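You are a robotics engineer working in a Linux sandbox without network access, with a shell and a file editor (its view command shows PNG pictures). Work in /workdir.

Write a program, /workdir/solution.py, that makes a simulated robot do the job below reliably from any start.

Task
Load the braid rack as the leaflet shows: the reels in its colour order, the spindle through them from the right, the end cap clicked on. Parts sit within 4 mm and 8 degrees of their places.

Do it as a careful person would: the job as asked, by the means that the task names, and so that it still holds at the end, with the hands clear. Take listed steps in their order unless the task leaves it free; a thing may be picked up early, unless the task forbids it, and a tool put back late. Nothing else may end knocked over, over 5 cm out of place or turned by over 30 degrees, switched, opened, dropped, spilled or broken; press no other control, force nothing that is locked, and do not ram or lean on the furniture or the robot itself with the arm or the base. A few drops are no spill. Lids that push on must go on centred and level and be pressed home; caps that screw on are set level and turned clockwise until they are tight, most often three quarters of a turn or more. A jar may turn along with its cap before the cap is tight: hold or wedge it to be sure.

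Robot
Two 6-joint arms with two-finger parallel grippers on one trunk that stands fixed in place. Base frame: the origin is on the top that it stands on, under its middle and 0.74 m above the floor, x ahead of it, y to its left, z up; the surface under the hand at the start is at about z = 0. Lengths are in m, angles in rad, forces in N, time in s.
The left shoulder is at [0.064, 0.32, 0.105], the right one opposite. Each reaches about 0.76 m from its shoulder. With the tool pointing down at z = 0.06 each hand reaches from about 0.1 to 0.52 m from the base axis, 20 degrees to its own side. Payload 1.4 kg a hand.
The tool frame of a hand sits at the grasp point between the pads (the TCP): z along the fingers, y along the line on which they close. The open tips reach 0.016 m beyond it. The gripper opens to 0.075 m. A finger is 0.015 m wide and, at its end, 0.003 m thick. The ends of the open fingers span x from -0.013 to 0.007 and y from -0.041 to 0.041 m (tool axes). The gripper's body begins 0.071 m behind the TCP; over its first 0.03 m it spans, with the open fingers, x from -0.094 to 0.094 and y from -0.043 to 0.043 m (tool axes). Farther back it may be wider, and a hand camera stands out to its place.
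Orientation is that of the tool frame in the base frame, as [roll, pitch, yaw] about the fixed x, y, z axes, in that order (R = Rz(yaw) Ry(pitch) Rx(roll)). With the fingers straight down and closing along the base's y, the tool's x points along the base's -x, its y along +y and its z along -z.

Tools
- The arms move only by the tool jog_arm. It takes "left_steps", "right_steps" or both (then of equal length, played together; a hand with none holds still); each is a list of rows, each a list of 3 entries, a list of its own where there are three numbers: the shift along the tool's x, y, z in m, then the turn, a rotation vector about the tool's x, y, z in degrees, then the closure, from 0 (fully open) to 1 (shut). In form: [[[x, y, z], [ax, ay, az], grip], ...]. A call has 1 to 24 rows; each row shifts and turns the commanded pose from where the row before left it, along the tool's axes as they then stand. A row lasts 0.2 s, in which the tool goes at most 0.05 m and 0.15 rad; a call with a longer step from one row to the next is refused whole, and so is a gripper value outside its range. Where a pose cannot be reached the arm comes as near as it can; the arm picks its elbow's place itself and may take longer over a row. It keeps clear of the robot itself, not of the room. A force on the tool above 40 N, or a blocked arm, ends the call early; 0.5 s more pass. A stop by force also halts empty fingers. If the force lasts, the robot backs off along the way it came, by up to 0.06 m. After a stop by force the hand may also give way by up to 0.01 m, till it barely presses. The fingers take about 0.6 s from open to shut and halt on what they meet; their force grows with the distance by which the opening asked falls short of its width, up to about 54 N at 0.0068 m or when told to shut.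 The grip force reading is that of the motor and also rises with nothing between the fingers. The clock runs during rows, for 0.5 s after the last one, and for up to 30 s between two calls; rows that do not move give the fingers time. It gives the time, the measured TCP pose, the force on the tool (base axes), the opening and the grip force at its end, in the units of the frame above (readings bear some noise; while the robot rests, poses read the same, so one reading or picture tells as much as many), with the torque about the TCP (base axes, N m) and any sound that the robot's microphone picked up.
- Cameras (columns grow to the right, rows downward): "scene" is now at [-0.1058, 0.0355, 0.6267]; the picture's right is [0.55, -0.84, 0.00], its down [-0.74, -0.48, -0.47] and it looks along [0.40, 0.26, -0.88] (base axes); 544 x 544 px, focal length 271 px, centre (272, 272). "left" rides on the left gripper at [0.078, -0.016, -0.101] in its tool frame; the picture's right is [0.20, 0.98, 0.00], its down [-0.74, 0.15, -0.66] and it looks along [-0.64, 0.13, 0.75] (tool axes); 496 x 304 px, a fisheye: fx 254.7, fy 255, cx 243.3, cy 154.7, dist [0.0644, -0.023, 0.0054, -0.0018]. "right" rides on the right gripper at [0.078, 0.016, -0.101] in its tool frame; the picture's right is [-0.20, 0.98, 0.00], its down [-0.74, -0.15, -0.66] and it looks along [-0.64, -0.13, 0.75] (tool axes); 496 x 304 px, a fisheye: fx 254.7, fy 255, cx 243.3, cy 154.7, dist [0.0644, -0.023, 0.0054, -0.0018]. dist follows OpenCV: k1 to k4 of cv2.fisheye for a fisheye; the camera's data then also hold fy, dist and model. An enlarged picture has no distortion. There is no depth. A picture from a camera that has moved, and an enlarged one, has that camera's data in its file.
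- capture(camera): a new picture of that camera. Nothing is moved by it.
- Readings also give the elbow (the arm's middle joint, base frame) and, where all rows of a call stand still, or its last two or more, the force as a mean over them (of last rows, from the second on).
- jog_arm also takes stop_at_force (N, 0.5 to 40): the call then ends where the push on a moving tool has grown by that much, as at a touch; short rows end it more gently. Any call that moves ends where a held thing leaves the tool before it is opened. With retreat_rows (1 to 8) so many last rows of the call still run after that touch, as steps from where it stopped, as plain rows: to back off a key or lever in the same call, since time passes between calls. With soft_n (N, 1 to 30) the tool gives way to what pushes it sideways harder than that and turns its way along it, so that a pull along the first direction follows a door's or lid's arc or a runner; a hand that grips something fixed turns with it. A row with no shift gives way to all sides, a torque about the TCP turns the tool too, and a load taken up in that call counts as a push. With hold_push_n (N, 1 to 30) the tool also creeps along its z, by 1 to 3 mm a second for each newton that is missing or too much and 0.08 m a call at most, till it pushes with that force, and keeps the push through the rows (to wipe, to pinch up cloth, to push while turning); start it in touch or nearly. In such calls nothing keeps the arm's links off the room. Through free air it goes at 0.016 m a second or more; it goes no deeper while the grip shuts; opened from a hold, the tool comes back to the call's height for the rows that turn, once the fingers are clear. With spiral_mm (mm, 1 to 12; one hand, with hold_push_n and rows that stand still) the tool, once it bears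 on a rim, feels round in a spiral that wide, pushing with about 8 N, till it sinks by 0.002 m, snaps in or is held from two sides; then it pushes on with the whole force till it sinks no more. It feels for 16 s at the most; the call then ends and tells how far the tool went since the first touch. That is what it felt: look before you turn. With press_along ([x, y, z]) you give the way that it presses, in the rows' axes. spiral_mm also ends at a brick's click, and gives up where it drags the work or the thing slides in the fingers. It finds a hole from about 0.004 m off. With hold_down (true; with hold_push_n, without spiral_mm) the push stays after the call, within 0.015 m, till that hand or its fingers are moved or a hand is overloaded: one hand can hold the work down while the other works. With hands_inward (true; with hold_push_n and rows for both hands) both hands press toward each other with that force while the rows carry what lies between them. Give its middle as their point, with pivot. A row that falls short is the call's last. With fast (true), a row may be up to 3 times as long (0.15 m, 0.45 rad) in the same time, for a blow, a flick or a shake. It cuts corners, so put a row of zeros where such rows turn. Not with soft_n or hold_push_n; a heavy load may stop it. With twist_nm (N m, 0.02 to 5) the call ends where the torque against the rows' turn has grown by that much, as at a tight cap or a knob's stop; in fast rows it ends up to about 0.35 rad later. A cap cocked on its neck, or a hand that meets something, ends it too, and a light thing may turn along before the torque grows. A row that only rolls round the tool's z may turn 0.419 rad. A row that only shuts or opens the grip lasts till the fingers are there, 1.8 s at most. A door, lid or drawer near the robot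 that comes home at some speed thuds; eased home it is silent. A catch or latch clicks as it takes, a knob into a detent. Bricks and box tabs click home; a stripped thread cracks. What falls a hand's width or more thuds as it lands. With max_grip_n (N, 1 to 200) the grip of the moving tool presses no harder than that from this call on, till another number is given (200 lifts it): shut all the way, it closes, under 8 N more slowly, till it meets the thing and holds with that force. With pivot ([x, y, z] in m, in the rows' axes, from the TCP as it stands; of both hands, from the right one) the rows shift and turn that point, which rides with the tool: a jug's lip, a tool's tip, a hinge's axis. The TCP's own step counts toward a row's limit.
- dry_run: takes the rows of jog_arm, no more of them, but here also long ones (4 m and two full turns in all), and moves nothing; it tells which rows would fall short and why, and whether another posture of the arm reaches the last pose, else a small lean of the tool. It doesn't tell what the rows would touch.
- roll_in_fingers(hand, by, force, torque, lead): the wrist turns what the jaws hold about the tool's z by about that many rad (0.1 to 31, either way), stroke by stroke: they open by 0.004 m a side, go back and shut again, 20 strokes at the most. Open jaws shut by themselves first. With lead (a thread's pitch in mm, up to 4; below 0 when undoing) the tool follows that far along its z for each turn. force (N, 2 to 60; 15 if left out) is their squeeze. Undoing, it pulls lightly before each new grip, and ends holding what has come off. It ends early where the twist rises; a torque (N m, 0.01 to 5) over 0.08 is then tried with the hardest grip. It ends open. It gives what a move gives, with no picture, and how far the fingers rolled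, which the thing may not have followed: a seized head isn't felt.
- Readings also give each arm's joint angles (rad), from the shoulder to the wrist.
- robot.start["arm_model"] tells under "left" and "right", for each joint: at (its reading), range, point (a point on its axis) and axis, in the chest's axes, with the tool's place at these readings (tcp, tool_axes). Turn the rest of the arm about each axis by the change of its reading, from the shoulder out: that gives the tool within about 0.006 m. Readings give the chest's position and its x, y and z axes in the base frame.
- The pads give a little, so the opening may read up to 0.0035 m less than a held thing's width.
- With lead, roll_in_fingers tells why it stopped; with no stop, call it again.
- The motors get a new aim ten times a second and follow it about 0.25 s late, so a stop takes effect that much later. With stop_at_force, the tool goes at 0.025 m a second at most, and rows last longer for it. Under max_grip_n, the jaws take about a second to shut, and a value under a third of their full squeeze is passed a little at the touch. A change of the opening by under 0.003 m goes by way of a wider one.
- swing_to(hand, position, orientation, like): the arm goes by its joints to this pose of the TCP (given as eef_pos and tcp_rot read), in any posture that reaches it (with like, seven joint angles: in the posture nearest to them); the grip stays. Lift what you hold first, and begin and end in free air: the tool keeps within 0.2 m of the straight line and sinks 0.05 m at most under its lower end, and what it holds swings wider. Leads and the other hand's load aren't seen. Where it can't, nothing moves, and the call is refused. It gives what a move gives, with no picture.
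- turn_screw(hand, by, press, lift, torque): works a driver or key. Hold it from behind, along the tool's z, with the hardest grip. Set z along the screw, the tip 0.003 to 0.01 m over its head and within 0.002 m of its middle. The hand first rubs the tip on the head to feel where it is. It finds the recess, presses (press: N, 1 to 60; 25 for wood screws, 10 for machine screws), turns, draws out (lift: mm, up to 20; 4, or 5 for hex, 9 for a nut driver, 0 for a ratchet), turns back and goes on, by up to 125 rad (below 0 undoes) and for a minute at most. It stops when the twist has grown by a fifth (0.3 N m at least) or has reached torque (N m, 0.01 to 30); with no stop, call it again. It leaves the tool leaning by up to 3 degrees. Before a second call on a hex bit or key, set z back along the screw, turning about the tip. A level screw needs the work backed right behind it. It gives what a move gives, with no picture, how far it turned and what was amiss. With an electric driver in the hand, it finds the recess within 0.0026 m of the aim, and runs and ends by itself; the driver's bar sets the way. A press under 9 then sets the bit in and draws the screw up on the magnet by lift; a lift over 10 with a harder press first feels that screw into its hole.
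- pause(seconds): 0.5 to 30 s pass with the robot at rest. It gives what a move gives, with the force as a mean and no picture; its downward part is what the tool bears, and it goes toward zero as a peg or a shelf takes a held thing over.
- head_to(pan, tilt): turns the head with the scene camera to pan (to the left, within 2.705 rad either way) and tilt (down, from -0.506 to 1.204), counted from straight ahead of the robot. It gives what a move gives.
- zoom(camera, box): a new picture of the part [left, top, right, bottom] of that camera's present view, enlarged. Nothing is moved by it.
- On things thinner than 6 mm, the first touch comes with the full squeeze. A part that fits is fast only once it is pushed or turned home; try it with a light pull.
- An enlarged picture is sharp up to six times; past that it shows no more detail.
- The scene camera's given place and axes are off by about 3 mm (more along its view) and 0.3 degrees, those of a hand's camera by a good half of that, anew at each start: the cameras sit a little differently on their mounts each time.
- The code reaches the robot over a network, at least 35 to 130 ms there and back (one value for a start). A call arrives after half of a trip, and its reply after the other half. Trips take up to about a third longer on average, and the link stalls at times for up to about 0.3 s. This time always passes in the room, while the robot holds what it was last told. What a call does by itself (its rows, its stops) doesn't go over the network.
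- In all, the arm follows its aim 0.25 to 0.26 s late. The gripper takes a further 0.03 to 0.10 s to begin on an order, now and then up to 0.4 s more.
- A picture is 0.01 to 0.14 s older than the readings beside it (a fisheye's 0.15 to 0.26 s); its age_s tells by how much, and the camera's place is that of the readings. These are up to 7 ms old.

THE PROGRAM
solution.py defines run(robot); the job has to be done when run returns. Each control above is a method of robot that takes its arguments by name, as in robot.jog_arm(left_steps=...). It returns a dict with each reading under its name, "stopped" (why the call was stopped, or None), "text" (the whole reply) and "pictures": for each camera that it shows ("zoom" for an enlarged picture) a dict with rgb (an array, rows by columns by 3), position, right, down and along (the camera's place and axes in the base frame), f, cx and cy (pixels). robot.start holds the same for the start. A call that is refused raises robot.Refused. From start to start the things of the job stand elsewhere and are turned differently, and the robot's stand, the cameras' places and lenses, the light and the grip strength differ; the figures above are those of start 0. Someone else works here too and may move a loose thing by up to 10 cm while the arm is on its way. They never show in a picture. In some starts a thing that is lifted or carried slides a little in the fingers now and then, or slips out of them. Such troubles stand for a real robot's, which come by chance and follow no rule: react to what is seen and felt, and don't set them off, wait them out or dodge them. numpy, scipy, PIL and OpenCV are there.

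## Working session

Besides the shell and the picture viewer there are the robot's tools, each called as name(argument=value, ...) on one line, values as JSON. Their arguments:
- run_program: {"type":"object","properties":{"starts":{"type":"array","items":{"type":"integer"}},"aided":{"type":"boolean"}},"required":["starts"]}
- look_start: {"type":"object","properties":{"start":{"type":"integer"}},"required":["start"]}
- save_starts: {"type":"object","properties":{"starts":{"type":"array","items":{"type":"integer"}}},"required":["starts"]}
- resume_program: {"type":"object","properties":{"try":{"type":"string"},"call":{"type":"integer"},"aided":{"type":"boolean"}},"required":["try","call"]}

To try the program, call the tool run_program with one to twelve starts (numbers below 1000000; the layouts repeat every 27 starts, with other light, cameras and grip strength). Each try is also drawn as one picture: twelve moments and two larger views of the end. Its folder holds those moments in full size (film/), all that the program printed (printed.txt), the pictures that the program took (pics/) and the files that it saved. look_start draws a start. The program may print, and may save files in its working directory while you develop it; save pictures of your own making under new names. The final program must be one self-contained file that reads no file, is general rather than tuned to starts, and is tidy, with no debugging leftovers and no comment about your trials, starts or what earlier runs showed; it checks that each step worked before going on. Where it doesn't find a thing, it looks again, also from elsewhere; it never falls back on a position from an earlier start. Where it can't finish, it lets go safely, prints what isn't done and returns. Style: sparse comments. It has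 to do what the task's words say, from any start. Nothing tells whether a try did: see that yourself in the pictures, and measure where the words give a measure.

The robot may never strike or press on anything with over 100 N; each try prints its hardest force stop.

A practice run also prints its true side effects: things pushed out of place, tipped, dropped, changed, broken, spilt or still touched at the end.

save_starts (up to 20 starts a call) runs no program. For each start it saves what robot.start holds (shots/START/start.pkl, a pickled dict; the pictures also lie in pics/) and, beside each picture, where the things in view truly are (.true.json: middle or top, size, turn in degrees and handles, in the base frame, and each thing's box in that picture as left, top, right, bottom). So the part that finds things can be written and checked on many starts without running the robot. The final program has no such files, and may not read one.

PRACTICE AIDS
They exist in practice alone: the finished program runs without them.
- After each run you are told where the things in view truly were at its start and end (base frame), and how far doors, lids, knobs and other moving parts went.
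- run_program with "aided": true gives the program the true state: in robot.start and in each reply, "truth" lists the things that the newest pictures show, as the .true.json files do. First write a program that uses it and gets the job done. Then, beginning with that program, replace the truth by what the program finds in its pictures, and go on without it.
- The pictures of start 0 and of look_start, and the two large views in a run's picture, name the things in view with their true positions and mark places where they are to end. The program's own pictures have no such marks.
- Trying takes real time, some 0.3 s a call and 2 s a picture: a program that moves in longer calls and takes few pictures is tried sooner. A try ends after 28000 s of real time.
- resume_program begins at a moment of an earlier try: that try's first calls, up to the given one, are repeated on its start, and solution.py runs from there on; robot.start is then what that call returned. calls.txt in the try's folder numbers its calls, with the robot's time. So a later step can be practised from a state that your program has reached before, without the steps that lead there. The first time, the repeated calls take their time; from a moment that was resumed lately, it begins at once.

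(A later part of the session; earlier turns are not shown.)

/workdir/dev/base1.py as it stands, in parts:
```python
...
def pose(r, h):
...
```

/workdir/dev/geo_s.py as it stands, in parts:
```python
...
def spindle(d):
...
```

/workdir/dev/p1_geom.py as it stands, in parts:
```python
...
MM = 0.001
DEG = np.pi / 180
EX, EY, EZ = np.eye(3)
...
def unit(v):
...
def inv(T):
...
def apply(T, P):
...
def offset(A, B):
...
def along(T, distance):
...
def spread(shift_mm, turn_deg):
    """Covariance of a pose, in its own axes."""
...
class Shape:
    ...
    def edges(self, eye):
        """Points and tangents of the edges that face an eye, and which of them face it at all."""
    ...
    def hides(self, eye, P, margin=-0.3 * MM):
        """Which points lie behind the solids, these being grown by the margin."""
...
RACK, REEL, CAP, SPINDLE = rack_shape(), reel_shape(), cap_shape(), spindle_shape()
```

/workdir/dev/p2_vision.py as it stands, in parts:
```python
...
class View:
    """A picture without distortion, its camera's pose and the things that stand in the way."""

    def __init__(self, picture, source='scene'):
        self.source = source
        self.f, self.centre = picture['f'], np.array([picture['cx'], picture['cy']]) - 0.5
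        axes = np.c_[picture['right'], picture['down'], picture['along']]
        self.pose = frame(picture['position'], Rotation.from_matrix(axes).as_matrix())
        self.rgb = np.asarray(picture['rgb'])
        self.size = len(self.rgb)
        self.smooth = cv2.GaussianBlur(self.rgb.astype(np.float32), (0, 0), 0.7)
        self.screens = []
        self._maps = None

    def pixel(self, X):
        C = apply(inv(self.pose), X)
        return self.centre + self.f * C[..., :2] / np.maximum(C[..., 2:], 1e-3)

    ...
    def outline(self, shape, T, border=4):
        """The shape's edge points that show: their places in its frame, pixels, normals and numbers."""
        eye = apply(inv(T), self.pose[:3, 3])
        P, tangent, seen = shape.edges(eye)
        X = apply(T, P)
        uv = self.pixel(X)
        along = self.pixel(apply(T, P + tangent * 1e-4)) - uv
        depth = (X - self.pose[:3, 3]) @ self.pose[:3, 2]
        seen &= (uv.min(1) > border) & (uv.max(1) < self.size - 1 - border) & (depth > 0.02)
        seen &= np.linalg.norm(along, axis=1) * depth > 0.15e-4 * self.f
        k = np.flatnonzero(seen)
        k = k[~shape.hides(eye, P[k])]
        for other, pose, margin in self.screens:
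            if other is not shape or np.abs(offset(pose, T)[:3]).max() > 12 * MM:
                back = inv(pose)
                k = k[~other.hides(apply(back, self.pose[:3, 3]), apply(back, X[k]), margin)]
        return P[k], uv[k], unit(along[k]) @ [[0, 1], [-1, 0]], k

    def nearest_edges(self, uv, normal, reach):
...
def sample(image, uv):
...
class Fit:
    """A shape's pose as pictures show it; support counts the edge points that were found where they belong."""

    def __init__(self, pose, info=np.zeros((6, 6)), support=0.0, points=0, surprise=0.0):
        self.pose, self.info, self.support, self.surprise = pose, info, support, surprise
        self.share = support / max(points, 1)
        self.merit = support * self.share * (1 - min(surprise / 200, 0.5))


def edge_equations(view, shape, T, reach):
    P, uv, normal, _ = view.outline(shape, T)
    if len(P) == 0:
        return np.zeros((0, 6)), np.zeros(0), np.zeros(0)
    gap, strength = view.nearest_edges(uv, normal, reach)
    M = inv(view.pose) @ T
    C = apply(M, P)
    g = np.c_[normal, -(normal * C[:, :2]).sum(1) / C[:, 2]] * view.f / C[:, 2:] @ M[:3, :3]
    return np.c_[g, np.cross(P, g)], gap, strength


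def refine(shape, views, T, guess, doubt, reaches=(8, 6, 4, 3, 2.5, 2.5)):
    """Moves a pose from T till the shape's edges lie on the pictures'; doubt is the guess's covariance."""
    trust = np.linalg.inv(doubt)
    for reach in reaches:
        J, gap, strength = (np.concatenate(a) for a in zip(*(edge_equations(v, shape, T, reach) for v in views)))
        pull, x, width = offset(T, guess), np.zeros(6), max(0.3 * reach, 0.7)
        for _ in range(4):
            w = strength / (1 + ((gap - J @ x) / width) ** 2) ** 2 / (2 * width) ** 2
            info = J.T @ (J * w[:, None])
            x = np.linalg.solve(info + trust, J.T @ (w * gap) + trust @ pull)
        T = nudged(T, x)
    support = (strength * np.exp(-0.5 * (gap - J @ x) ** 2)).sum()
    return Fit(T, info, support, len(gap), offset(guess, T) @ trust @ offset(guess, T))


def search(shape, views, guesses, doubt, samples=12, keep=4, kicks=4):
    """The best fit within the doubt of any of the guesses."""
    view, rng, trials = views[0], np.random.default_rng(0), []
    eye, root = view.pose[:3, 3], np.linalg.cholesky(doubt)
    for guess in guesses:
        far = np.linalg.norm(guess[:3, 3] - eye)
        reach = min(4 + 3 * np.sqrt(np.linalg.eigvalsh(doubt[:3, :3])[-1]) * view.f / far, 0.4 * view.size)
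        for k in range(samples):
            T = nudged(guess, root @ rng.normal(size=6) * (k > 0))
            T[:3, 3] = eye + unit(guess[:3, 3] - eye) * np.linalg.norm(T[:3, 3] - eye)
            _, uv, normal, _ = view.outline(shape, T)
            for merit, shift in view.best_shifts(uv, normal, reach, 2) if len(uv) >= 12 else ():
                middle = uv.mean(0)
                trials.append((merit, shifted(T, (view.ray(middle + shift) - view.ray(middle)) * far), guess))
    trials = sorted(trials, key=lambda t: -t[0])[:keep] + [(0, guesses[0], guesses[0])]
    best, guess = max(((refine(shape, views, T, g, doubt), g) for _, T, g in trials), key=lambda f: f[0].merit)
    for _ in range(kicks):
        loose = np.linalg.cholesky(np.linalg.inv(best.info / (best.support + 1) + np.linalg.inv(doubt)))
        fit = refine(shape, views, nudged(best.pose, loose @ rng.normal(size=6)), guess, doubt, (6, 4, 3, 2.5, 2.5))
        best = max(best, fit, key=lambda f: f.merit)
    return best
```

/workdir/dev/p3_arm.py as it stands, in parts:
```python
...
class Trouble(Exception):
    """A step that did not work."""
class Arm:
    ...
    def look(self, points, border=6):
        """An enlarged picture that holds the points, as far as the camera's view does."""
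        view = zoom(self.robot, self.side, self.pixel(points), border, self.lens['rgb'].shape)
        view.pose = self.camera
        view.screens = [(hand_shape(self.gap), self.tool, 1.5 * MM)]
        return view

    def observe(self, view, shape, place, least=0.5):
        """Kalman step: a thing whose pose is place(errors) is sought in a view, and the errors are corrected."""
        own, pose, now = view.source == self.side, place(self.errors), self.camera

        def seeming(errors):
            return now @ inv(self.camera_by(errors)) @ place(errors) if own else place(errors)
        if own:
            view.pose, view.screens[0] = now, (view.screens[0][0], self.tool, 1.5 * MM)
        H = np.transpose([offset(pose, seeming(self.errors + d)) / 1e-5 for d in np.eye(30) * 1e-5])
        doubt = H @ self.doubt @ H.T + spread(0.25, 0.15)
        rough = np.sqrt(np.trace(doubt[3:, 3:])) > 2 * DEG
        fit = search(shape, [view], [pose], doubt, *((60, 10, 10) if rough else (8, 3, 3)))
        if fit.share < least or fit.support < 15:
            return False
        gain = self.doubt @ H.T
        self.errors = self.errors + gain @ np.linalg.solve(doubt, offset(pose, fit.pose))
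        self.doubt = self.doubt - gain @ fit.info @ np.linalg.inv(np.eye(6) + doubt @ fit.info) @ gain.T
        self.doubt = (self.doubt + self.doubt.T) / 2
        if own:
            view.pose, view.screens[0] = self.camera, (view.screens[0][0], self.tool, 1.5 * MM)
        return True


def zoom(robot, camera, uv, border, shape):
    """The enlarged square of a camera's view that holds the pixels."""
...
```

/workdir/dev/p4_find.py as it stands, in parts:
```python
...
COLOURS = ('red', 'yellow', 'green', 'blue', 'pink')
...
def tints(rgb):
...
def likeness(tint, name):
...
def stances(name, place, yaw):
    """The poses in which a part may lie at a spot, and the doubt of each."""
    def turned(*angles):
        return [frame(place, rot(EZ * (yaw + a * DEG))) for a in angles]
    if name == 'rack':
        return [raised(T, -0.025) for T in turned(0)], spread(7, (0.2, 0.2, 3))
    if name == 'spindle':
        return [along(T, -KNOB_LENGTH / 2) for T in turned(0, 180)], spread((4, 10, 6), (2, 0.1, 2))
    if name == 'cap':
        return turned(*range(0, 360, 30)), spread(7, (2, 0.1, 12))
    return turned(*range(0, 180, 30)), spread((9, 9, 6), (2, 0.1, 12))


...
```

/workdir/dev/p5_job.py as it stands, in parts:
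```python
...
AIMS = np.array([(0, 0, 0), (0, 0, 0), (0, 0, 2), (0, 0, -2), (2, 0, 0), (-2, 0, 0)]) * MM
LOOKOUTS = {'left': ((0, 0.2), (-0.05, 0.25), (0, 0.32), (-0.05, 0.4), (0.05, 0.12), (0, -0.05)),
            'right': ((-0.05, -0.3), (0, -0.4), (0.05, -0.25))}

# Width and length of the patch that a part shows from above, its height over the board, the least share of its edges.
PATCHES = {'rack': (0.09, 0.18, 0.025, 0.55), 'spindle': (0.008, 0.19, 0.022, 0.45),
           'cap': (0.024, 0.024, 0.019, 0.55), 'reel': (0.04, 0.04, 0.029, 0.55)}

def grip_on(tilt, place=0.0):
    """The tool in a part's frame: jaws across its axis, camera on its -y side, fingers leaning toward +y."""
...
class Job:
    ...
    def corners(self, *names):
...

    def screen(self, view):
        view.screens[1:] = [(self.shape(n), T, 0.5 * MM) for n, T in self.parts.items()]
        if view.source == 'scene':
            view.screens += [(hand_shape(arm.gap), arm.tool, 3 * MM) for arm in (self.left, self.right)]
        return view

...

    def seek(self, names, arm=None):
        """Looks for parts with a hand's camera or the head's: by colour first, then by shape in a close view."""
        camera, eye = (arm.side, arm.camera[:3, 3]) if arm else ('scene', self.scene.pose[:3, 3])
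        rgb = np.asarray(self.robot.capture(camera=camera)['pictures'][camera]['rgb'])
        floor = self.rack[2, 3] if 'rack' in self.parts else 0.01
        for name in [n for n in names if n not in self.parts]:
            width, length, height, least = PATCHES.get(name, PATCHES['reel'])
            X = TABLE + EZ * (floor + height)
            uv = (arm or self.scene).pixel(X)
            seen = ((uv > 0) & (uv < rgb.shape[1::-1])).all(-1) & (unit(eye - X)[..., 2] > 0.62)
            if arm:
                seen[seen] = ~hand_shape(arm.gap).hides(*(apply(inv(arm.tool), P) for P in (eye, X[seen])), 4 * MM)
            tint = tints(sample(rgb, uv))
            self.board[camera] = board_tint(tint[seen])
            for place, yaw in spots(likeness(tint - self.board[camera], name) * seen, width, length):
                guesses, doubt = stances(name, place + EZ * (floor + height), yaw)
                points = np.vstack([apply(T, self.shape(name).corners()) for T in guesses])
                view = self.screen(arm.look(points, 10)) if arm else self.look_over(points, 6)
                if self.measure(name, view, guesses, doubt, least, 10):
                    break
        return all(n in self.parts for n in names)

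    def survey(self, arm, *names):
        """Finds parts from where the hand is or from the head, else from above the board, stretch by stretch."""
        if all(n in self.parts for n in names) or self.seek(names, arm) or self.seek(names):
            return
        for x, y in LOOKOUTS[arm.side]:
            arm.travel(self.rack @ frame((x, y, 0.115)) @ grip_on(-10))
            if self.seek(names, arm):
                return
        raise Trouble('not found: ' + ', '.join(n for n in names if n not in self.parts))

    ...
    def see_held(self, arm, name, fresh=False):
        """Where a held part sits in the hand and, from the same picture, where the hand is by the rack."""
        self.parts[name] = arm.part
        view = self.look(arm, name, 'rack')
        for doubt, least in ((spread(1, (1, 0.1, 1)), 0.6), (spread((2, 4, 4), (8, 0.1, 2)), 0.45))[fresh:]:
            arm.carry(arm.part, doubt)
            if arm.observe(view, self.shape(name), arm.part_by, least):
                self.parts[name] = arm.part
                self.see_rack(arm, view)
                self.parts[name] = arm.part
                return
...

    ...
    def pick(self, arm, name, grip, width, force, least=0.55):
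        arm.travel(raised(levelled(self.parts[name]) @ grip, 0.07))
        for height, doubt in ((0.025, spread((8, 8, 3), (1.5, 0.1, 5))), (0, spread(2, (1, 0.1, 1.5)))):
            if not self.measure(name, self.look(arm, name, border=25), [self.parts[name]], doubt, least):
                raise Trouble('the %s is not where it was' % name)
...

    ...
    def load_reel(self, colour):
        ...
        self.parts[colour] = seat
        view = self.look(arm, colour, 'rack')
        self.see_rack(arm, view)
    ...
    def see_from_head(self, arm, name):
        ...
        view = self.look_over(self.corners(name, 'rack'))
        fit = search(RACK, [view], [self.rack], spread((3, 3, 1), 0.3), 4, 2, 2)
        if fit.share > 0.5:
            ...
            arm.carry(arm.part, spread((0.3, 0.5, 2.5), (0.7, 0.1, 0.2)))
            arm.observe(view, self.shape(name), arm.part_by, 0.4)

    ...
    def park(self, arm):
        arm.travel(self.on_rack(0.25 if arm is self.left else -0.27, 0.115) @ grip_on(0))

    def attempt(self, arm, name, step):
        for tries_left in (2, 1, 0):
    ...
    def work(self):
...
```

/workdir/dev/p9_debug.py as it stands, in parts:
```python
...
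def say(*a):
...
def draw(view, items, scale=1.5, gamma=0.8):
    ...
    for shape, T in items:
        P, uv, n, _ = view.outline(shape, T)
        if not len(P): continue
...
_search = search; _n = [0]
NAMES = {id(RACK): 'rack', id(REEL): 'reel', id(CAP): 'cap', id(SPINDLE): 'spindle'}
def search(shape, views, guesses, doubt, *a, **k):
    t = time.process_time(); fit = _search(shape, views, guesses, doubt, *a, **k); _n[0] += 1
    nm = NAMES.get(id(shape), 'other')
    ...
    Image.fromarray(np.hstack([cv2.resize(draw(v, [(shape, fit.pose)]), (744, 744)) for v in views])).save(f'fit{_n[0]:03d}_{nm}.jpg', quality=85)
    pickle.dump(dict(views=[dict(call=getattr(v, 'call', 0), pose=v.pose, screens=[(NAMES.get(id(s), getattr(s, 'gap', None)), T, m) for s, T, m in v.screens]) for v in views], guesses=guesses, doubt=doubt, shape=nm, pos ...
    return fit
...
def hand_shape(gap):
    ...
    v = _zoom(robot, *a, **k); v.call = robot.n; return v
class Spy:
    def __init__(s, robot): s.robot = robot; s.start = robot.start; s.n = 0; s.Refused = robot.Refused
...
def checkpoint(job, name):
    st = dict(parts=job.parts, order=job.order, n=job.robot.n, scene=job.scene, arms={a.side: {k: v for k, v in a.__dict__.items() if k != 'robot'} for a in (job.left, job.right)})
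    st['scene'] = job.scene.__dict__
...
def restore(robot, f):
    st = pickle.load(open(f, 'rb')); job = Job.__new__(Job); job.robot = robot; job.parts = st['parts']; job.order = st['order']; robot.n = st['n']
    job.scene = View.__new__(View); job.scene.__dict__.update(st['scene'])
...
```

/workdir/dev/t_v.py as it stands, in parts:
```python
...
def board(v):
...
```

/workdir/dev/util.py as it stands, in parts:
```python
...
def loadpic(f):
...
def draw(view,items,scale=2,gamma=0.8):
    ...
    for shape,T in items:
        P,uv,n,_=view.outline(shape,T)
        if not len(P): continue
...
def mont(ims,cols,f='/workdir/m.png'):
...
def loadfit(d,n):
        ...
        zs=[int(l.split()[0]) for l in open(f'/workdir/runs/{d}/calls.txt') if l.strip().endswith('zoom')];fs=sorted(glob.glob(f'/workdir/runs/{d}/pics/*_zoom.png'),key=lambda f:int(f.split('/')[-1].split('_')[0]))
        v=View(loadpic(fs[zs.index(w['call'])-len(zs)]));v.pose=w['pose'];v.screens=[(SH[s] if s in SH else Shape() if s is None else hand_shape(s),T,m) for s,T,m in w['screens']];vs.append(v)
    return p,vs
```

```bash
cd /workdir; for s in 4 15; do dev/lg.sh 020_start$s | grep -v "^ *File\|~~" | cut -c1-170; done; grep -h PART runs/020_start{6,10,11,21}/log.txt; wc -l dev/p*.py
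```

```text
  fit001 rack call2 share 0.82 sup 508 chi 2 d[5.5 -1.6 1.5 -0. -0.2 -2. ] at [255.6 250.6 11.5] ax[0. -0.]
['red', 'yellow', 'green', 'blue', 'pink']
5 t11.3 l travel<calibrate tcp[257.8 217.2 134.9] lag[-2.2 1.2 0.6][0.1 0.4 0.8] F[1.6 0.2 1.7] gap 74.9
  fit002 rack call6 share 0.76 sup 435 chi 10 d[-9.7 10.9 -3.2 1.9 6.2 -1.1] at [245.9 261.5 8.3] ax[-1.2 1.8]
7 t16.5 l travel<calibrate tcp[262.3 268.5 132.4] lag[-0.4 4. 1.6][0.6 0.2 0.1] F[-2.2 1.4 -0.8] gap 74.9
  fit003 rack call8 share 0.82 sup 281 chi 8 d[-0.8 1.6 2. 0.6 0.3 -0.8] at [254.8 252.2 13.5] ax[-0.7 0.5]
  fit004 other call9 share 0.91 sup 74 chi 2 d[0.6 0.9 -1.7 -0. -0.1 -0. ] at [261.9 267.8 131.6] ax[90.5 -2.1]
  fit005 cap call11 share 0.18 sup 18 chi 0 d[0.4 -2.3 1.4 0.1 -0.1 -90.7] at [121.7 259.6 31.9] ax[179.3 0.2]
  fit006 cap call12 share 0.31 sup 14 chi 11 d[-2.4 -19.8 8.1 0.1 -0.3 -163.6] at [240.2 328.4 38.6] ax[106.4 0.2]
  fit007 cap call13 share 0.36 sup 25 chi 10 d[-13.5 15.7 6.4 -0. 0.1 -179.7] at [267.7 269.5 36.9] ax[90.3 -0.1]
  fit008 reel call15 share 0.78 sup 117 chi 3 d[14.5 -0.9 1.1 0.1 0.1 90.4] at [285.1 475.5 41.6] ax[0.4 0.1]
  fit009 reel call16 share 0.48 sup 73 chi 3 d[8.3 -8.5 -5.9 0.1 0.1 87.3] at [499.5 171.7 34.6] ax[-2.7 0.2]
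  fit010 reel call17 share 0.78 sup 96 chi 1 d[5.9 2.7 1.6 0.1 0.1 90. ] at [284.7 420.1 42.1] ax[-0. 0.1]
  fit011 reel call18 share 0.48 sup 72 chi 5 d[17.7 6.2 -3.7 0.9 0.9 90.5] at [288.2 560.3 36.8] ax[0.5 1.1]
  fit012 reel call19 share 0.48 sup 72 chi 3 d[2.4 -7.6 -6. 0.1 0.1 79.5] at [488.4 133.6 34.5] ax[-10.5 0.2]
  fit013 reel call20 share 0.48 sup 72 chi 3 d[4.3 -7.6 -6.1 0.3 0.4 79.6] at [488.4 133.7 34.4] ax[-10.4 0.5]
  fit014 reel call21 share 0.77 sup 108 chi 2 d[11.2 1.3 1. 0.3 0.3 89.9] at [285.3 530.8 41.5] ax[-0.1 0.4]
  fit015 cap call22 share 0.29 sup 32 chi 10 d[5.7 16.4 13.8 -0.1 -0. -0.6] at [444.4 198.3 44.3] ax[-90.6 -0.1]
  fit016 cap call23 share 0.29 sup 10 chi 2 d[-1.5 -9.1 -4.4 0.1 -0. 0.7] at [250.9 315.5 26.1] ax[-89.3 0.1]
  fit017 cap call24 share 0.33 sup 33 chi 1 d[-0.1 3.4 2.2 0. -0.1 175.2] at [113.4 300.1 32.7] ax[85.2 -0.1]
25 t52.8 l travel<survey tcp[258.7 455.5 133.1] lag[-0.1 -0.2 1.3][-0.5 -0.7 -0.5] F[-1.8 -0.9 -0.4] gap 74.9
  fit018 reel call27 share 0.66 sup 52 chi 3 d[13.8 4. 3.7 -0.2 -0.2 92. ] at [296. 572.2 44.2] ax[2. -0.2]
  fit019 cap call28 share 0.72 sup 81 chi 2 d[2.7 -1.3 9. -0.5 -0.5 90.9] at [162.7 431.3 39.5] ax[0.9 -0.7]
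29 t60.0 l travel<survey tcp[216.6 509. 133. ] lag[-4.1 1.3 -0.7][-0.2 -0.1 -0.7] F[-0.1 -1.5 -0.2] gap 74.9
31 t62.1 l travel<survey tcp[276.8 609.5 126.6] lag[2.2 0.6 -0.8][0. -0.2 0.7] F[-1.4 -1.6 -0.9] gap 74.9
  fit020 reel call33 share 0.42 sup 56 chi 0 d[3.9 3.7 -1.1 -0.1 -0.1 88. ] at [311.7 634.1 39.4] ax[-2. -0.1]
34 t67.6 l travel<survey tcp[256.4 780.4 133.9] lag[-2.9 -3.2 -4.2][-1.1 0.8 -0.3] F[-0.8 -1.8 0.4] gap 74.9
36 t71.1 l travel<survey tcp[306.3 373.3 132.5] lag[-1.4 -1.8 3. ][-0.6 -0.1 0.8] F[0.6 0.7 0.5] gap 74.9
38 t73.4 l travel<survey tcp[254.9 201.5 132.5] lag[-0.1 -1.7 3.1][-0.4 -0.2 1.1] F[1.1 0.7 1.1] gap 74.9
Traceback (most recent call last):
<run_path>.Trouble: not found: yellow

  fit001 rack call2 share 0.83 sup 513 chi 2 d[6. -1.8 3.4 0. -0.2 -2.3] at [258. 248.4 13.4] ax[-0.3 0. ]
['red', 'yellow', 'green', 'blue', 'pink']
5 t11.2 l travel<calibrate tcp[259.2 215.5 138. ] lag[-1.6 1. -0.8][0.3 0.3 0.9] F[1.7 -0.2 1. ] gap 75.0
  fit002 rack call6 share 0.70 sup 401 chi 2 d[-6. 11.6 -1.6 1.9 2.5 -0.4] at [252.1 260. 11.8] ax[-0.8 1.9]
7 t16.7 l travel<calibrate tcp[259. 270.2 135.9] lag[-0.7 1.1 0. ][0.5 0.2 0.3] F[-0.7 0.5 -0.5] gap 75.0
  fit003 rack call8 share 0.71 sup 226 chi 1 d[-1.6 0.4 -0.4 0.2 0.6 -0.2] at [256.4 248.8 12.9] ax[-0.6 0.2]
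  fit004 other call9 share 0.90 sup 74 chi 4 d[-1.8 1.7 -2.3 -0. -0.2 -0. ] at [257.6 271.2 139. ] ax[89.5 -1.1]
  fit005 cap call11 share 0.18 sup 20 chi 1 d[-5.3 -0.7 1.8 0.2 0.2 89.6] at [123.3 259.3 34.2] ax[-0.4 0.2]
  fit006 cap call12 share 0.28 sup 9 chi 2 d[-6. 4.4 5.6 0. 0. 179.8] at [272.4 332. 38. ] ax[89.8 0. ]
  fit007 cap call13 share 0.19 sup 21 chi 2 d[-9.6 0.7 3.3 -0.1 -0.1 89.8] at [124.7 297.6 35.6] ax[-0.2 -0.1]
  fit008 reel call15 share 0.76 sup 113 chi 3 d[13.8 -1.9 2.2 0.2 0.2 89.8] at [288.1 472.2 44.6] ax[-0.2 0.2]
  fit009 reel call16 share 0.51 sup 77 chi 5 d[-1.4 -11.4 -4.5 0. 0. 78.2] at [500.6 167.4 37.8] ax[-11.8 0. ]
  fit010 reel call17 share 0.82 sup 94 chi 1 d[4.9 3.6 2.4 0. 0. 89.8] at [287.6 417.1 44.7] ax[-0.2 0. ]
  fit011 reel call18 share 0.69 sup 103 chi 2 d[10.2 -3.5 2.6 0.2 0.2 89.7] at [288.5 581.8 45. ] ax[-0.3 0.2]
  fit012 reel call19 share 0.83 sup 115 chi 1 d[10.4 -1.1 1.8 0.3 0.3 89.4] at [288.9 527.6 44.1] ax[-0.6 0.3]
  fit013 cap call20 share 0.34 sup 39 chi 9 d[-19.8 -7.2 0.2 0.5 -0.1 -29.5] at [432.8 231.8 32.5] ax[-119.5 0.5]
  fit014 cap call21 share 0.32 sup 32 chi 0 d[0.1 2.4 1.2 0. -0.1 176.8] at [120.4 301.9 33.5] ax[86.8 -0.1]
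  fit015 cap call22 share 0.00 sup 0 chi 0 d[0. 0. 0. 0. 0. 0.] at [558. -334. 32.4] ax[-90. 0.]
23 t47.5 l travel<survey tcp[255.5 450.1 135. ] lag[2.3 -2.2 2.2][-0.4 -0.6 -0.5] F[-1.2 -0.4 -0.4] gap 75.0
  fit016 cap call25 share 0.71 sup 81 chi 1 d[1.9 -0.3 7.4 -0.2 -0.2 90.4] at [157.7 436.1 39.8] ax[0.4 -0.3]
26 t52.6 l travel<survey tcp[212.4 501.5 136.8] lag[-0.9 -2. 0.3][-0.1 0.2 -0.8] F[-0.6 -2.1 -0.9] gap 75.0
28 t54.8 l travel<survey tcp[274.9 597.2 133.6] lag[1.2 -0.2 -4. ][-0.4 0.2 0.2] F[-2.1 -2.7 -1.7] gap 75.0
  fit017 reel call30 share 0.45 sup 61 chi 1 d[8.4 2.6 -0.5 -1. -1. 88.8] at [302.6 629.6 41.9] ax[-1.2 -1.3]
31 t60.2 l travel<survey tcp[247.2 744.7 127.2] lag[-0.9 -2.2 -1.9][-0.2 0.6 -0.6] F[-0.3 -0.9 -0.2] gap 75.0
33 t63.5 l travel<survey tcp[305.8 373.3 136.9] lag[0.8 -5.1 0.6][-0.4 0.2 0.4] F[1.6 0.3 0.3] gap 75.0
35 t65.9 l travel<survey tcp[255. 197.8 138.4] lag[2.3 -0.3 -0.9][-0.4 -0.4 0.7] F[0.4 0.1 1. ] gap 75.0
Traceback (most recent call last):
<run_path>.Trouble: not found: yellow

PART rack [0. 0. 0.] ax[-0.  0.]
PART red [ 30.  224.8  29.5] ax[0.3 0.1]
PART green [ 29.6 169.5  30. ] ax[-0.1 -0.1]
PART pink [ 29.  278.4  30.9] ax[-0.4  0. ]
PART blue [ 25.1 335.4  33.4] ax[0.5 0.6]
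PART cap [-109.7  201.1   21.1] ax[0.6 0.3]
PART yellow [ 27.5 392.6  34.4] ax[0.4 0.8]
PART spindle [-102.3 -223.7   19.9] ax[-0.7 -1.6]
PART rack [0. 0. 0.] ax[0. 0.]
PART red [ 29.1 223.8  30.9] ax[-0.1  0. ]
PART green [ 28.3 168.2  32.1] ax[ 0.1 -0.1]
PART pink [ 29.1 278.5  30.9] ax[-0.2 -0. ]
PART blue [ 26.7 336.8  34.3] ax[0.6 0.9]
PART cap [-107.   202.7   21.8] ax[0.7 0.6]
PART yellow [ 29.6 393.3  34.2] ax[0.4 1. ]
PART spindle [-104.5 -225.2   24.5] ax[-0.2 -0.3]
PART rack [0. 0. 0.] ax[ 0. -0.]
PART red [ 29.  223.6  30.9] ax[-0.1  0. ]
PART green [ 28.4 168.3  31.7] ax[-0.1 -0.1]
PART blue [ 28.7 332.7  31.3] ax[-0.1 -0.2]
PART pink [ 28.7 278.   31.4] ax[-0.2 -0. ]
PART cap [-110.2  207.3   19.2] ax[0.7 0.7]
PART yellow [ 25.9 399.1  30.8] ax[-0.   1.1]
PART spindle [-104.2 -225.5   24.1] ax[0.3 0.6]
PART rack [0. 0. 0.] ax[-0. -0.]
PART red [ 29.  223.9  31.1] ax[0.2 0.1]
PART green [ 28.3 168.5  32. ] ax[0. 0.]
PART blue [ 28.8 333.6  31.3] ax[ 0.1 -0.2]
PART pink [ 29. 279.  31.] ax[-0.1  0.1]
PART cap [-113.7  206.7   19.3] ax[0.5 0.9]
PART yellow [ 20.5 397.9  30.8] ax[-0.1  1.3]
PART spindle [-19.8 504.9   3. ] ax[-88.8  -2.9]
  262 dev/p1_geom.py
  151 dev/p2_vision.py
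  225 dev/p3_arm.py
   91 dev/p4_find.py
  366 dev/p5_job.py
   79 dev/p9_debug.py
   14 dev/pts.py
 1188 total
```

```bash
cd /workdir; python3 - <<'E'
exec(open('/workdir/dev/util.py').read())
R=lambda f:np.array(Image.open(f).convert('RGB').resize((600,600)))
print(sorted(os.listdir('runs/020_start4/pics'))[:40])
mont([R('runs/020_start4/fit020_reel.jpg'),R('runs/020_start4/fit018_reel.jpg'),R(sorted(glob.glob('runs/020_start4/pics/*scene.png'))[-1]),R(sorted(glob.glob('runs/020_start21/fit*spindle.jpg'))[-1]),R('runs/020_start4/fit019_cap.jpg'),R('runs/020_start4/fit011_reel.jpg')],3)
E
grep spindle runs/020_start*/log.txt | cut -c1-150
```

```text
['000_left.json', '000_left.png', '000_right.json', '000_right.png', '000_scene.json', '000_scene.png', '001_scene.json', '001_scene.png', '002_zoom.json', '002_zoom.png', '003_zoom.json', '003_zoom.png', '007_zoom.json', '007_zoom.png', '010_zoom.json', '010_zoom.png', '011_zoom.json', '011_zoom.png', '012_left.json', '012_left.png', '013_zoom.json', '013_zoom.png', '014_zoom.json', '014_zoom.png', '015_zoom.json', '015_zoom.png', '017_scene.json', '017_scene.png', '018_zoom.json', '018_zoom.png', '019_zoom.json', '019_zoom.png', '020_zoom.json', '020_zoom.png', '021_zoom.json', '021_zoom.png', '023_zoom.json', '023_zoom.png', '024_zoom.json', '024_zoom.png']
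runs/020_start10/log.txt:  fit022 spindle call36 share 0.35 sup 24 chi 16 d[  7.9  -0.9 -19.1  -2.   -0.   -1.9] sd[ 3.3 10.   3.2  1.4  0.1  1.5] at 
runs/020_start10/log.txt:  fit023 spindle call38 share 0.67 sup 108 chi 1 d[-1.5 -0.4  2.4 -0.4 -0.   1.9] sd[0.5 0.4 1.1 1.2 0.1 0.5] at [154.1  19.6
runs/020_start10/log.txt:PART spindle [-104.5 -225.2   24.5] ax[-0.2 -0.3]
runs/020_start11/log.txt:  fit023 spindle call37 share 0.36 sup 32 chi 7 d[  4.5  -4.6 -11.7  -1.8  -0.   -1.6] sd[3.3 1.4 3.1 1.4 0.1 1.5] at [225.7 
runs/020_start11/log.txt:  fit024 spindle call38 share 0.41 sup 71 chi 3 d[  -2.3   35.4    0.1   -0.    -2.7 -179.2] sd[0.4 2.5 3.1 1.  0.1 0.2] at [
runs/020_start11/log.txt:  fit025 spindle call40 share 0.68 sup 110 chi 1 d[-1.7 -0.5  2.2  0.5  0.  -1.7] sd[0.6 0.4 1.3 1.1 0.1 0.5] at [154.8  19.5
runs/020_start11/log.txt:PART spindle [-104.2 -225.5   24.1] ax[0.3 0.6]
runs/020_start21/log.txt:  fit019 spindle call33 share 0.48 sup 37 chi 19 d[  8.5   1.4 -19.7  -2.8  -0.   -2.8] sd[3.2 1.7 3.1 1.4 0.1 1.4] at [236. 
runs/020_start21/log.txt:PART spindle [-19.8 504.9   3. ] ax[-88.8  -2.9]
runs/020_start6/log.txt:  fit021 spindle call35 share 0.27 sup 24 chi 27 d[ 10.6  -3.5 -24.6  -2.5  -0.   -2.3] sd[3.3 1.6 3.2 1.4 0.1 1.4] at [237.3 
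runs/020_start6/log.txt:  fit022 spindle call37 share 0.61 sup 97 chi 1 d[ 1.5  0.3 -2.  -1.7 -0.   1.3] sd[0.7 0.3 1.5 1.1 0.1 0.5] at [157.1  26.2  
runs/020_start6/log.txt:PART spindle [-102.3 -223.7   19.9] ax[-0.7 -1.6]
```

View /workdir/m.png

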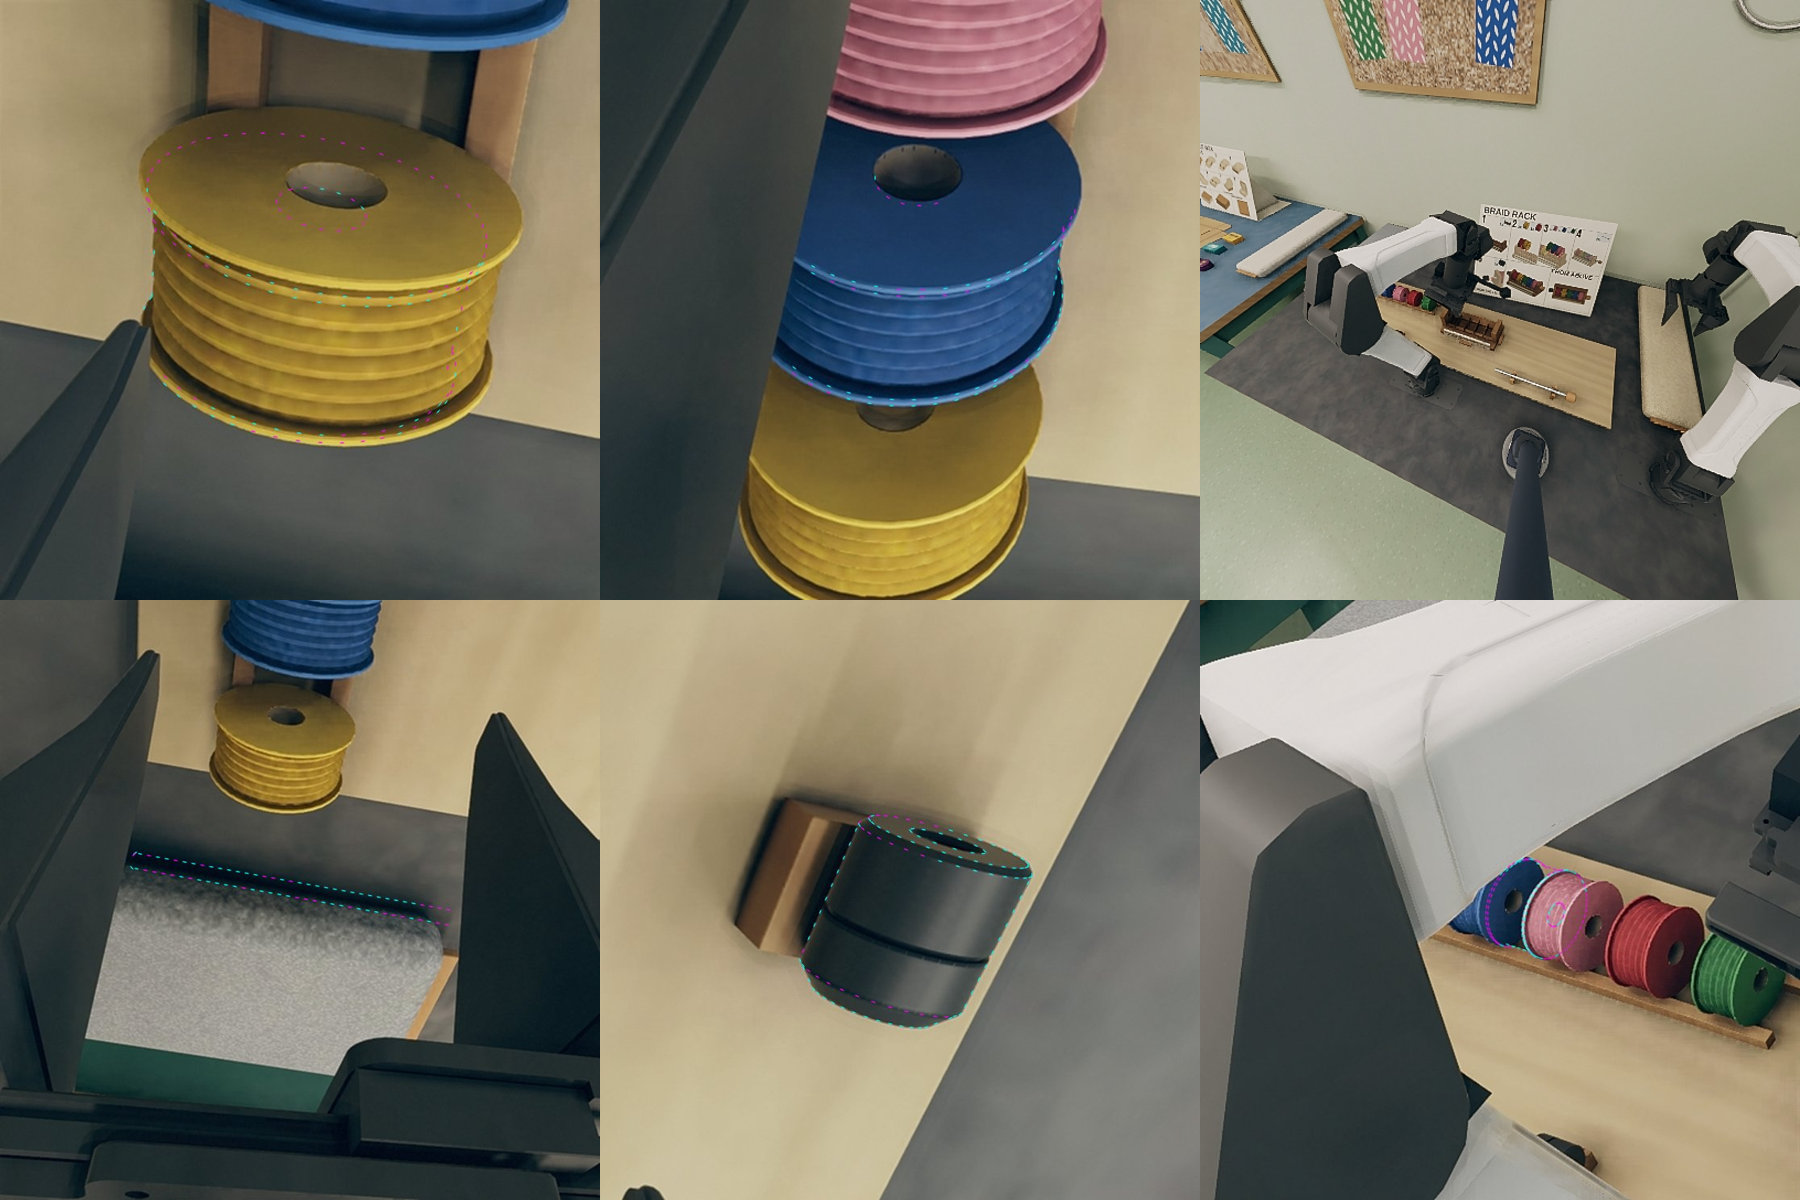

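```bash
cd /workdir; cp -r dev dev_bak1; python3 - <<'E'
s=open('dev/p2_vision.py').read()
s=s.replace('''    def __init__(self, picture, source='scene'):
        self.source = source
''','''    def __init__(self, picture, source='scene'):
        self.picture, self.source = picture, source
''')
s=s.replace('''    def pixel(self, X):''','''    def shrunk(self, factor):
        size = round(self.size * min(factor, 1))
        picture = dict(self.picture, rgb=cv2.resize(self.rgb, (size, size), interpolation=cv2.INTER_AREA))
        view = View(dict(picture, **{k: picture[k] * size / self.size for k in ('f', 'cx', 'cy')}), self.source)
        view.pose, view.screens = self.pose, self.screens
        return view

    def pixel(self, X):''',1)
s=s.replace('''            if other is not shape or np.abs(offset(pose, T)[:3]).max() > 12 * MM:
                back = inv(pose)
                k = k[~other.hides(apply(back, self.pose[:3, 3]), apply(back, X[k]), margin)]
        return P[k], uv[k], unit(along[k]) @ [[0, 1], [-1, 0]], k
''','''            back = inv(pose)
            k = k[~other.hides(apply(back, self.pose[:3, 3]), apply(back, X[k]), margin)]
        return P[k], uv[k], unit(run[k]) @ [[0, 1], [-1, 0]]
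''').replace("        along = self.pixel(","        run = self.pixel(").replace("np.linalg.norm(along, axis=1)","np.linalg.norm(run, axis=1)")
s=s.replace("their places in its frame, pixels, normals and numbers.","their places in its frame, their pixels and their normals.")
s=s.replace("P, uv, normal, _ = view.outline(shape, T)","P, uv, normal = view.outline(shape, T)")
s=s.replace("_, uv, normal, _ = view.outline(shape, T)","_, uv, normal = view.outline(shape, T)")
s=s.replace("def refine(shape, views,","def refine(shape, view,").replace("on the pictures'; doubt","on the picture's; doubt")
s=s.replace("J, gap, strength = (np.concatenate(a) for a in zip(*(edge_equations(v, shape, T, reach) for v in views)))","J, gap, strength = edge_equations(view, shape, T, reach)")
s=s.replace("def search(shape, views,","def search(shape, view,").replace("    view, rng, trials = views[0], np.random.default_rng(0), []","    rng, trials = np.random.default_rng(0), []")
s=s.replace("refine(shape, views,","refine(shape, view,")
s=s.replace("def __init__(self, pose, info=np.zeros((6, 6)), support=0.0, points=0, surprise=0.0):","def __init__(self, pose, info, support, points, surprise):")
s=s.replace("as pictures show it;","as a picture shows it;")
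open('dev/p2_vision.py','w').write(s)

s=open('dev/p3_arm.py').read()
s=s.replace('''        view = zoom(self.robot, self.side, self.pixel(points), border, self.lens['rgb'].shape)
        view.pose = self.camera
        view.screens = [(hand_shape(self.gap), self.tool, 1.5 * MM)]
        return view
''','''        view = zoom(self.robot, self.side, self.pixel(points), border, self.lens['rgb'].shape)
        view.pose = self.camera
        return view
''')
s=s.replace('''    def observe(self, view, shape, place, least=0.5):''','''    def observe(self, view, shape, place, least=0.5, blur=spread(0.25, 0.15)):''')
s=s.replace('''        if own:
            view.pose, view.screens[0] = now, (view.screens[0][0], self.tool, 1.5 * MM)
''','').replace('''        if own:
            view.pose, view.screens[0] = self.camera, (view.screens[0][0], self.tool, 1.5 * MM)
''','')
s=s.replace('''        doubt = H @ self.doubt @ H.T + spread(0.25, 0.15)
        rough = np.sqrt(np.trace(doubt[3:, 3:])) > 2 * DEG
        fit = search(shape, [view], [pose], doubt, *((60, 10, 10) if rough else (8, 3, 3)))
''','''        doubt = H @ self.doubt @ H.T + blur
        rough = np.sqrt(np.trace(doubt[3:, 3:])) > 2 * DEG
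        fit = search(shape, view, [pose], doubt, *((60, 10, 10) if rough else (8, 3, 3)))
''')
open('dev/p3_arm.py','w').write(s)

s=open('dev/p5_job.py').read()
a=s.index('    def screen(self, view)'); b=s.index('    def seek(')
s=s[:a]+'''    def screen(self, view, name):
        """Tells a view what may hide this part in it, and where its camera is now thought to be."""
        view.screens = [(self.shape(n), T, 0.5 * MM) for n, T in self.parts.items() if n != name]
        for arm in (self.left, self.right):
            if view.source == arm.side:
                view.pose = arm.camera
            view.screens.append((hand_shape(arm.gap), arm.tool, (1.5 if view.source == arm.side else 3) * MM))
        return view

    def look_over(self, points, border=4):
        return zoom(self.robot, 'scene', self.scene.pixel(points), border, self.scene.rgb.shape)

    def see_rack(self, arm, view=None):
        view = view or arm.look(self.corners('rack'))
        return arm.observe(self.screen(view, 'rack'), RACK, lambda _: self.rack)

    def see_mount(self, arm):
        hand = hand_shape(arm.gap)
        arm.observe(arm.look(apply(arm.tool, hand.creases[:, :3])), hand, arm.tool_by)

    def see_landmarks(self, arm):
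        """Corrects an arm by the reel that lies best in its view."""
        eye = arm.camera
        aside = {n: np.linalg.norm(unit(T[:3, 3] - eye[:3, 3]) - unit(eye[:3, 2] - 0.7 * EZ))
                 for n, T in self.parts.items() if n in COLOURS}
        if aside and min(aside.values()) < 0.35:
            name = min(aside, key=aside.get)
            view = self.screen(arm.look(self.corners(name), 50), name).shrunk(0.6)
            arm.observe(view, REEL, lambda _: self.parts[name], 0.65, spread(2, 1.5))

    def measure(self, name, view, guesses, doubt, least=0.55):
        shape, view = self.shape(name), self.screen(view, name)
        if np.trace(doubt[:3, :3]) > (8 * MM) ** 2:
            coarse = view.shrunk(np.linalg.norm(guesses[0][:3, 3] - view.pose[:3, 3]) / view.f / (0.45 * MM))
            guesses, doubt = [search(shape, coarse, guesses, doubt, 24, 10).pose], spread(2, (1, 0.1, 2))
        fit = search(shape, view, guesses, doubt)
        if fit.share < least or fit.support < 30:
            return False
        if name in COLOURS:
            uv = view.outline(REEL, fit.pose)[1]
            tint = tints(sample(view.smooth, (uv[None] + uv.mean(0)) / 2)) - self.board[view.source]
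            if likeness(tint, name).mean() < 0.25:
                return False
        self.parts[name] = fit.pose
        return True

'''+s[b:]
s=s.replace('''                view = self.screen(arm.look(points, 10)) if arm else self.look_over(points, 6)
                if self.measure(name, view, guesses, doubt, least, 10):
''','''                if self.measure(name, arm.look(points, 15) if arm else self.look_over(points, 6), guesses, doubt):
''').replace("width, length, height, least = PATCHES","width, length, height = PATCHES")
s=s.replace('''# Width and length of the patch that a part shows from above, its height over the board, the least share of its edges.
PATCHES = {'rack': (0.09, 0.18, 0.025, 0.55), 'spindle': (0.008, 0.19, 0.022, 0.45),
           'cap': (0.024, 0.024, 0.019, 0.55), 'reel': (0.04, 0.04, 0.029, 0.55)}''','''# Width and length of the patch that a part shows from above, and its height over the board.
PATCHES = {'rack': (0.09, 0.18, 0.025), 'spindle': (0.008, 0.19, 0.022), 'cap': (0.024, 0.024, 0.019),
           'reel': (0.04, 0.04, 0.029)}''')
s=s.replace("self.seek(names, arm) or self.seek(names):","self.seek(names) or self.seek(names, arm):").replace("from where the hand is or from the head,","from the head or from where the hand is,")
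s=s.replace('''@ grip_on(-10))
            if self.seek''','''@ grip_on(0))
            self.see_landmarks(arm)
            if self.seek''')
s=s.replace("((0, 0.2), (-0.05, 0.25), (0, 0.32), (-0.05, 0.4), (0.05, 0.12), (0, -0.05))","((0.03, 0.2), (0.03, 0.32), (-0.07, 0.2), (-0.05, 0.36), (0.05, 0.1), (0, -0.05))")
s=s.replace('''        view = self.look(arm, name, 'rack')
        for doubt''','''        view = self.screen(arm.look(self.corners(name, 'rack'), 8), name)
        for doubt''')
s=s.replace("self.look(arm, name, border=25)","arm.look(self.corners(name), 25)").replace("spread((8, 8, 3), (1.5, 0.1, 5))","spread((8, 8, 6), (1.5, 0.1, 4))")
s=s.replace("view = self.look(arm, colour, 'rack')","view = arm.look(self.corners(colour, 'rack'), 8)")
s=s.replace("fit = search(RACK, [view], [self.rack]","fit = search(RACK, self.screen(view, 'rack'), [self.rack]")
s=s.replace("arm.observe(view, self.shape(name), arm.part_by, 0.4)","arm.observe(self.screen(view, name), self.shape(name), arm.part_by, 0.4)")
open('dev/p5_job.py','w').write(s)

s=open('dev/p4_find.py').read()
s=s.replace("spread(7, (2, 0.1, 12))","spread(8, (2, 0.1, 12))").replace("spread((9, 9, 6), (2, 0.1, 12))","spread((10, 10, 8), (2, 0.1, 12))")
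open('dev/p4_find.py','w').write(s)

s=open('dev/p9_debug.py').read()
s=s.replace("P, uv, n, _ = view.outline","P, uv, n = view.outline")
s=s.replace("def search(shape, views, guesses, doubt, *a, **k):\n    t = time.process_time(); fit = _search(shape, views,","def search(shape, view, guesses, doubt, *a, **k):\n    views = [view]; t = time.process_time(); fit = _search(shape, view,")
s=s.replace("[dict(call=getattr(v, 'call', 0), pose","[dict(call=getattr(v, 'call', 0), size=v.size, pose")
s=s.replace("class Spy:","_shrunk = View.shrunk\ndef shrunk(self, k):\n    v = _shrunk(self, k); v.call = getattr(self, 'call', 0); return v\nView.shrunk = shrunk\nclass Spy:")
s=s.replace("st = dict(parts=job.parts, order=job.order,","st = dict(job={k: v for k, v in job.__dict__.items() if k not in ('robot', 'left', 'right', 'scene')},").replace("job.parts = st['parts']; job.order = st['order'];","job.__dict__.update(st['job']);")
open('dev/p9_debug.py','w').write(s)
s=open('dev/util.py').read()
s=s.replace("P,uv,n,_=view.outline","P,uv,n=view.outline").replace("v=View(loadpic(fs[zs.index(w['call'])-len(zs)]));","v=View(loadpic(fs[zs.index(w['call'])-len(zs)]));v=v.shrunk(w['size']/v.size);")
open('dev/util.py','w').write(s)
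E
cat > dev/x11.py <<'E'
_attempt = Job.attempt
def attempt(self, arm, name, step):
    checkpoint(self, name)
    return _attempt(self, arm, name, step)
Job.attempt = attempt
_T = Trouble.__init__
def _init(self, *a):
    say('TROUBLE', *a); Exception.__init__(self, *a)
Trouble.__init__ = _init
def run(robot):
    robot = Spy(robot); job = Job(robot)
    try:
        job.work(); print('done')
    except Exception:
        say(traceback.format_exc()); print(traceback.format_exc()[-300:])
E
dev/build.sh p9_debug.py x11.py
```

```text
1205 ../solution.py
```

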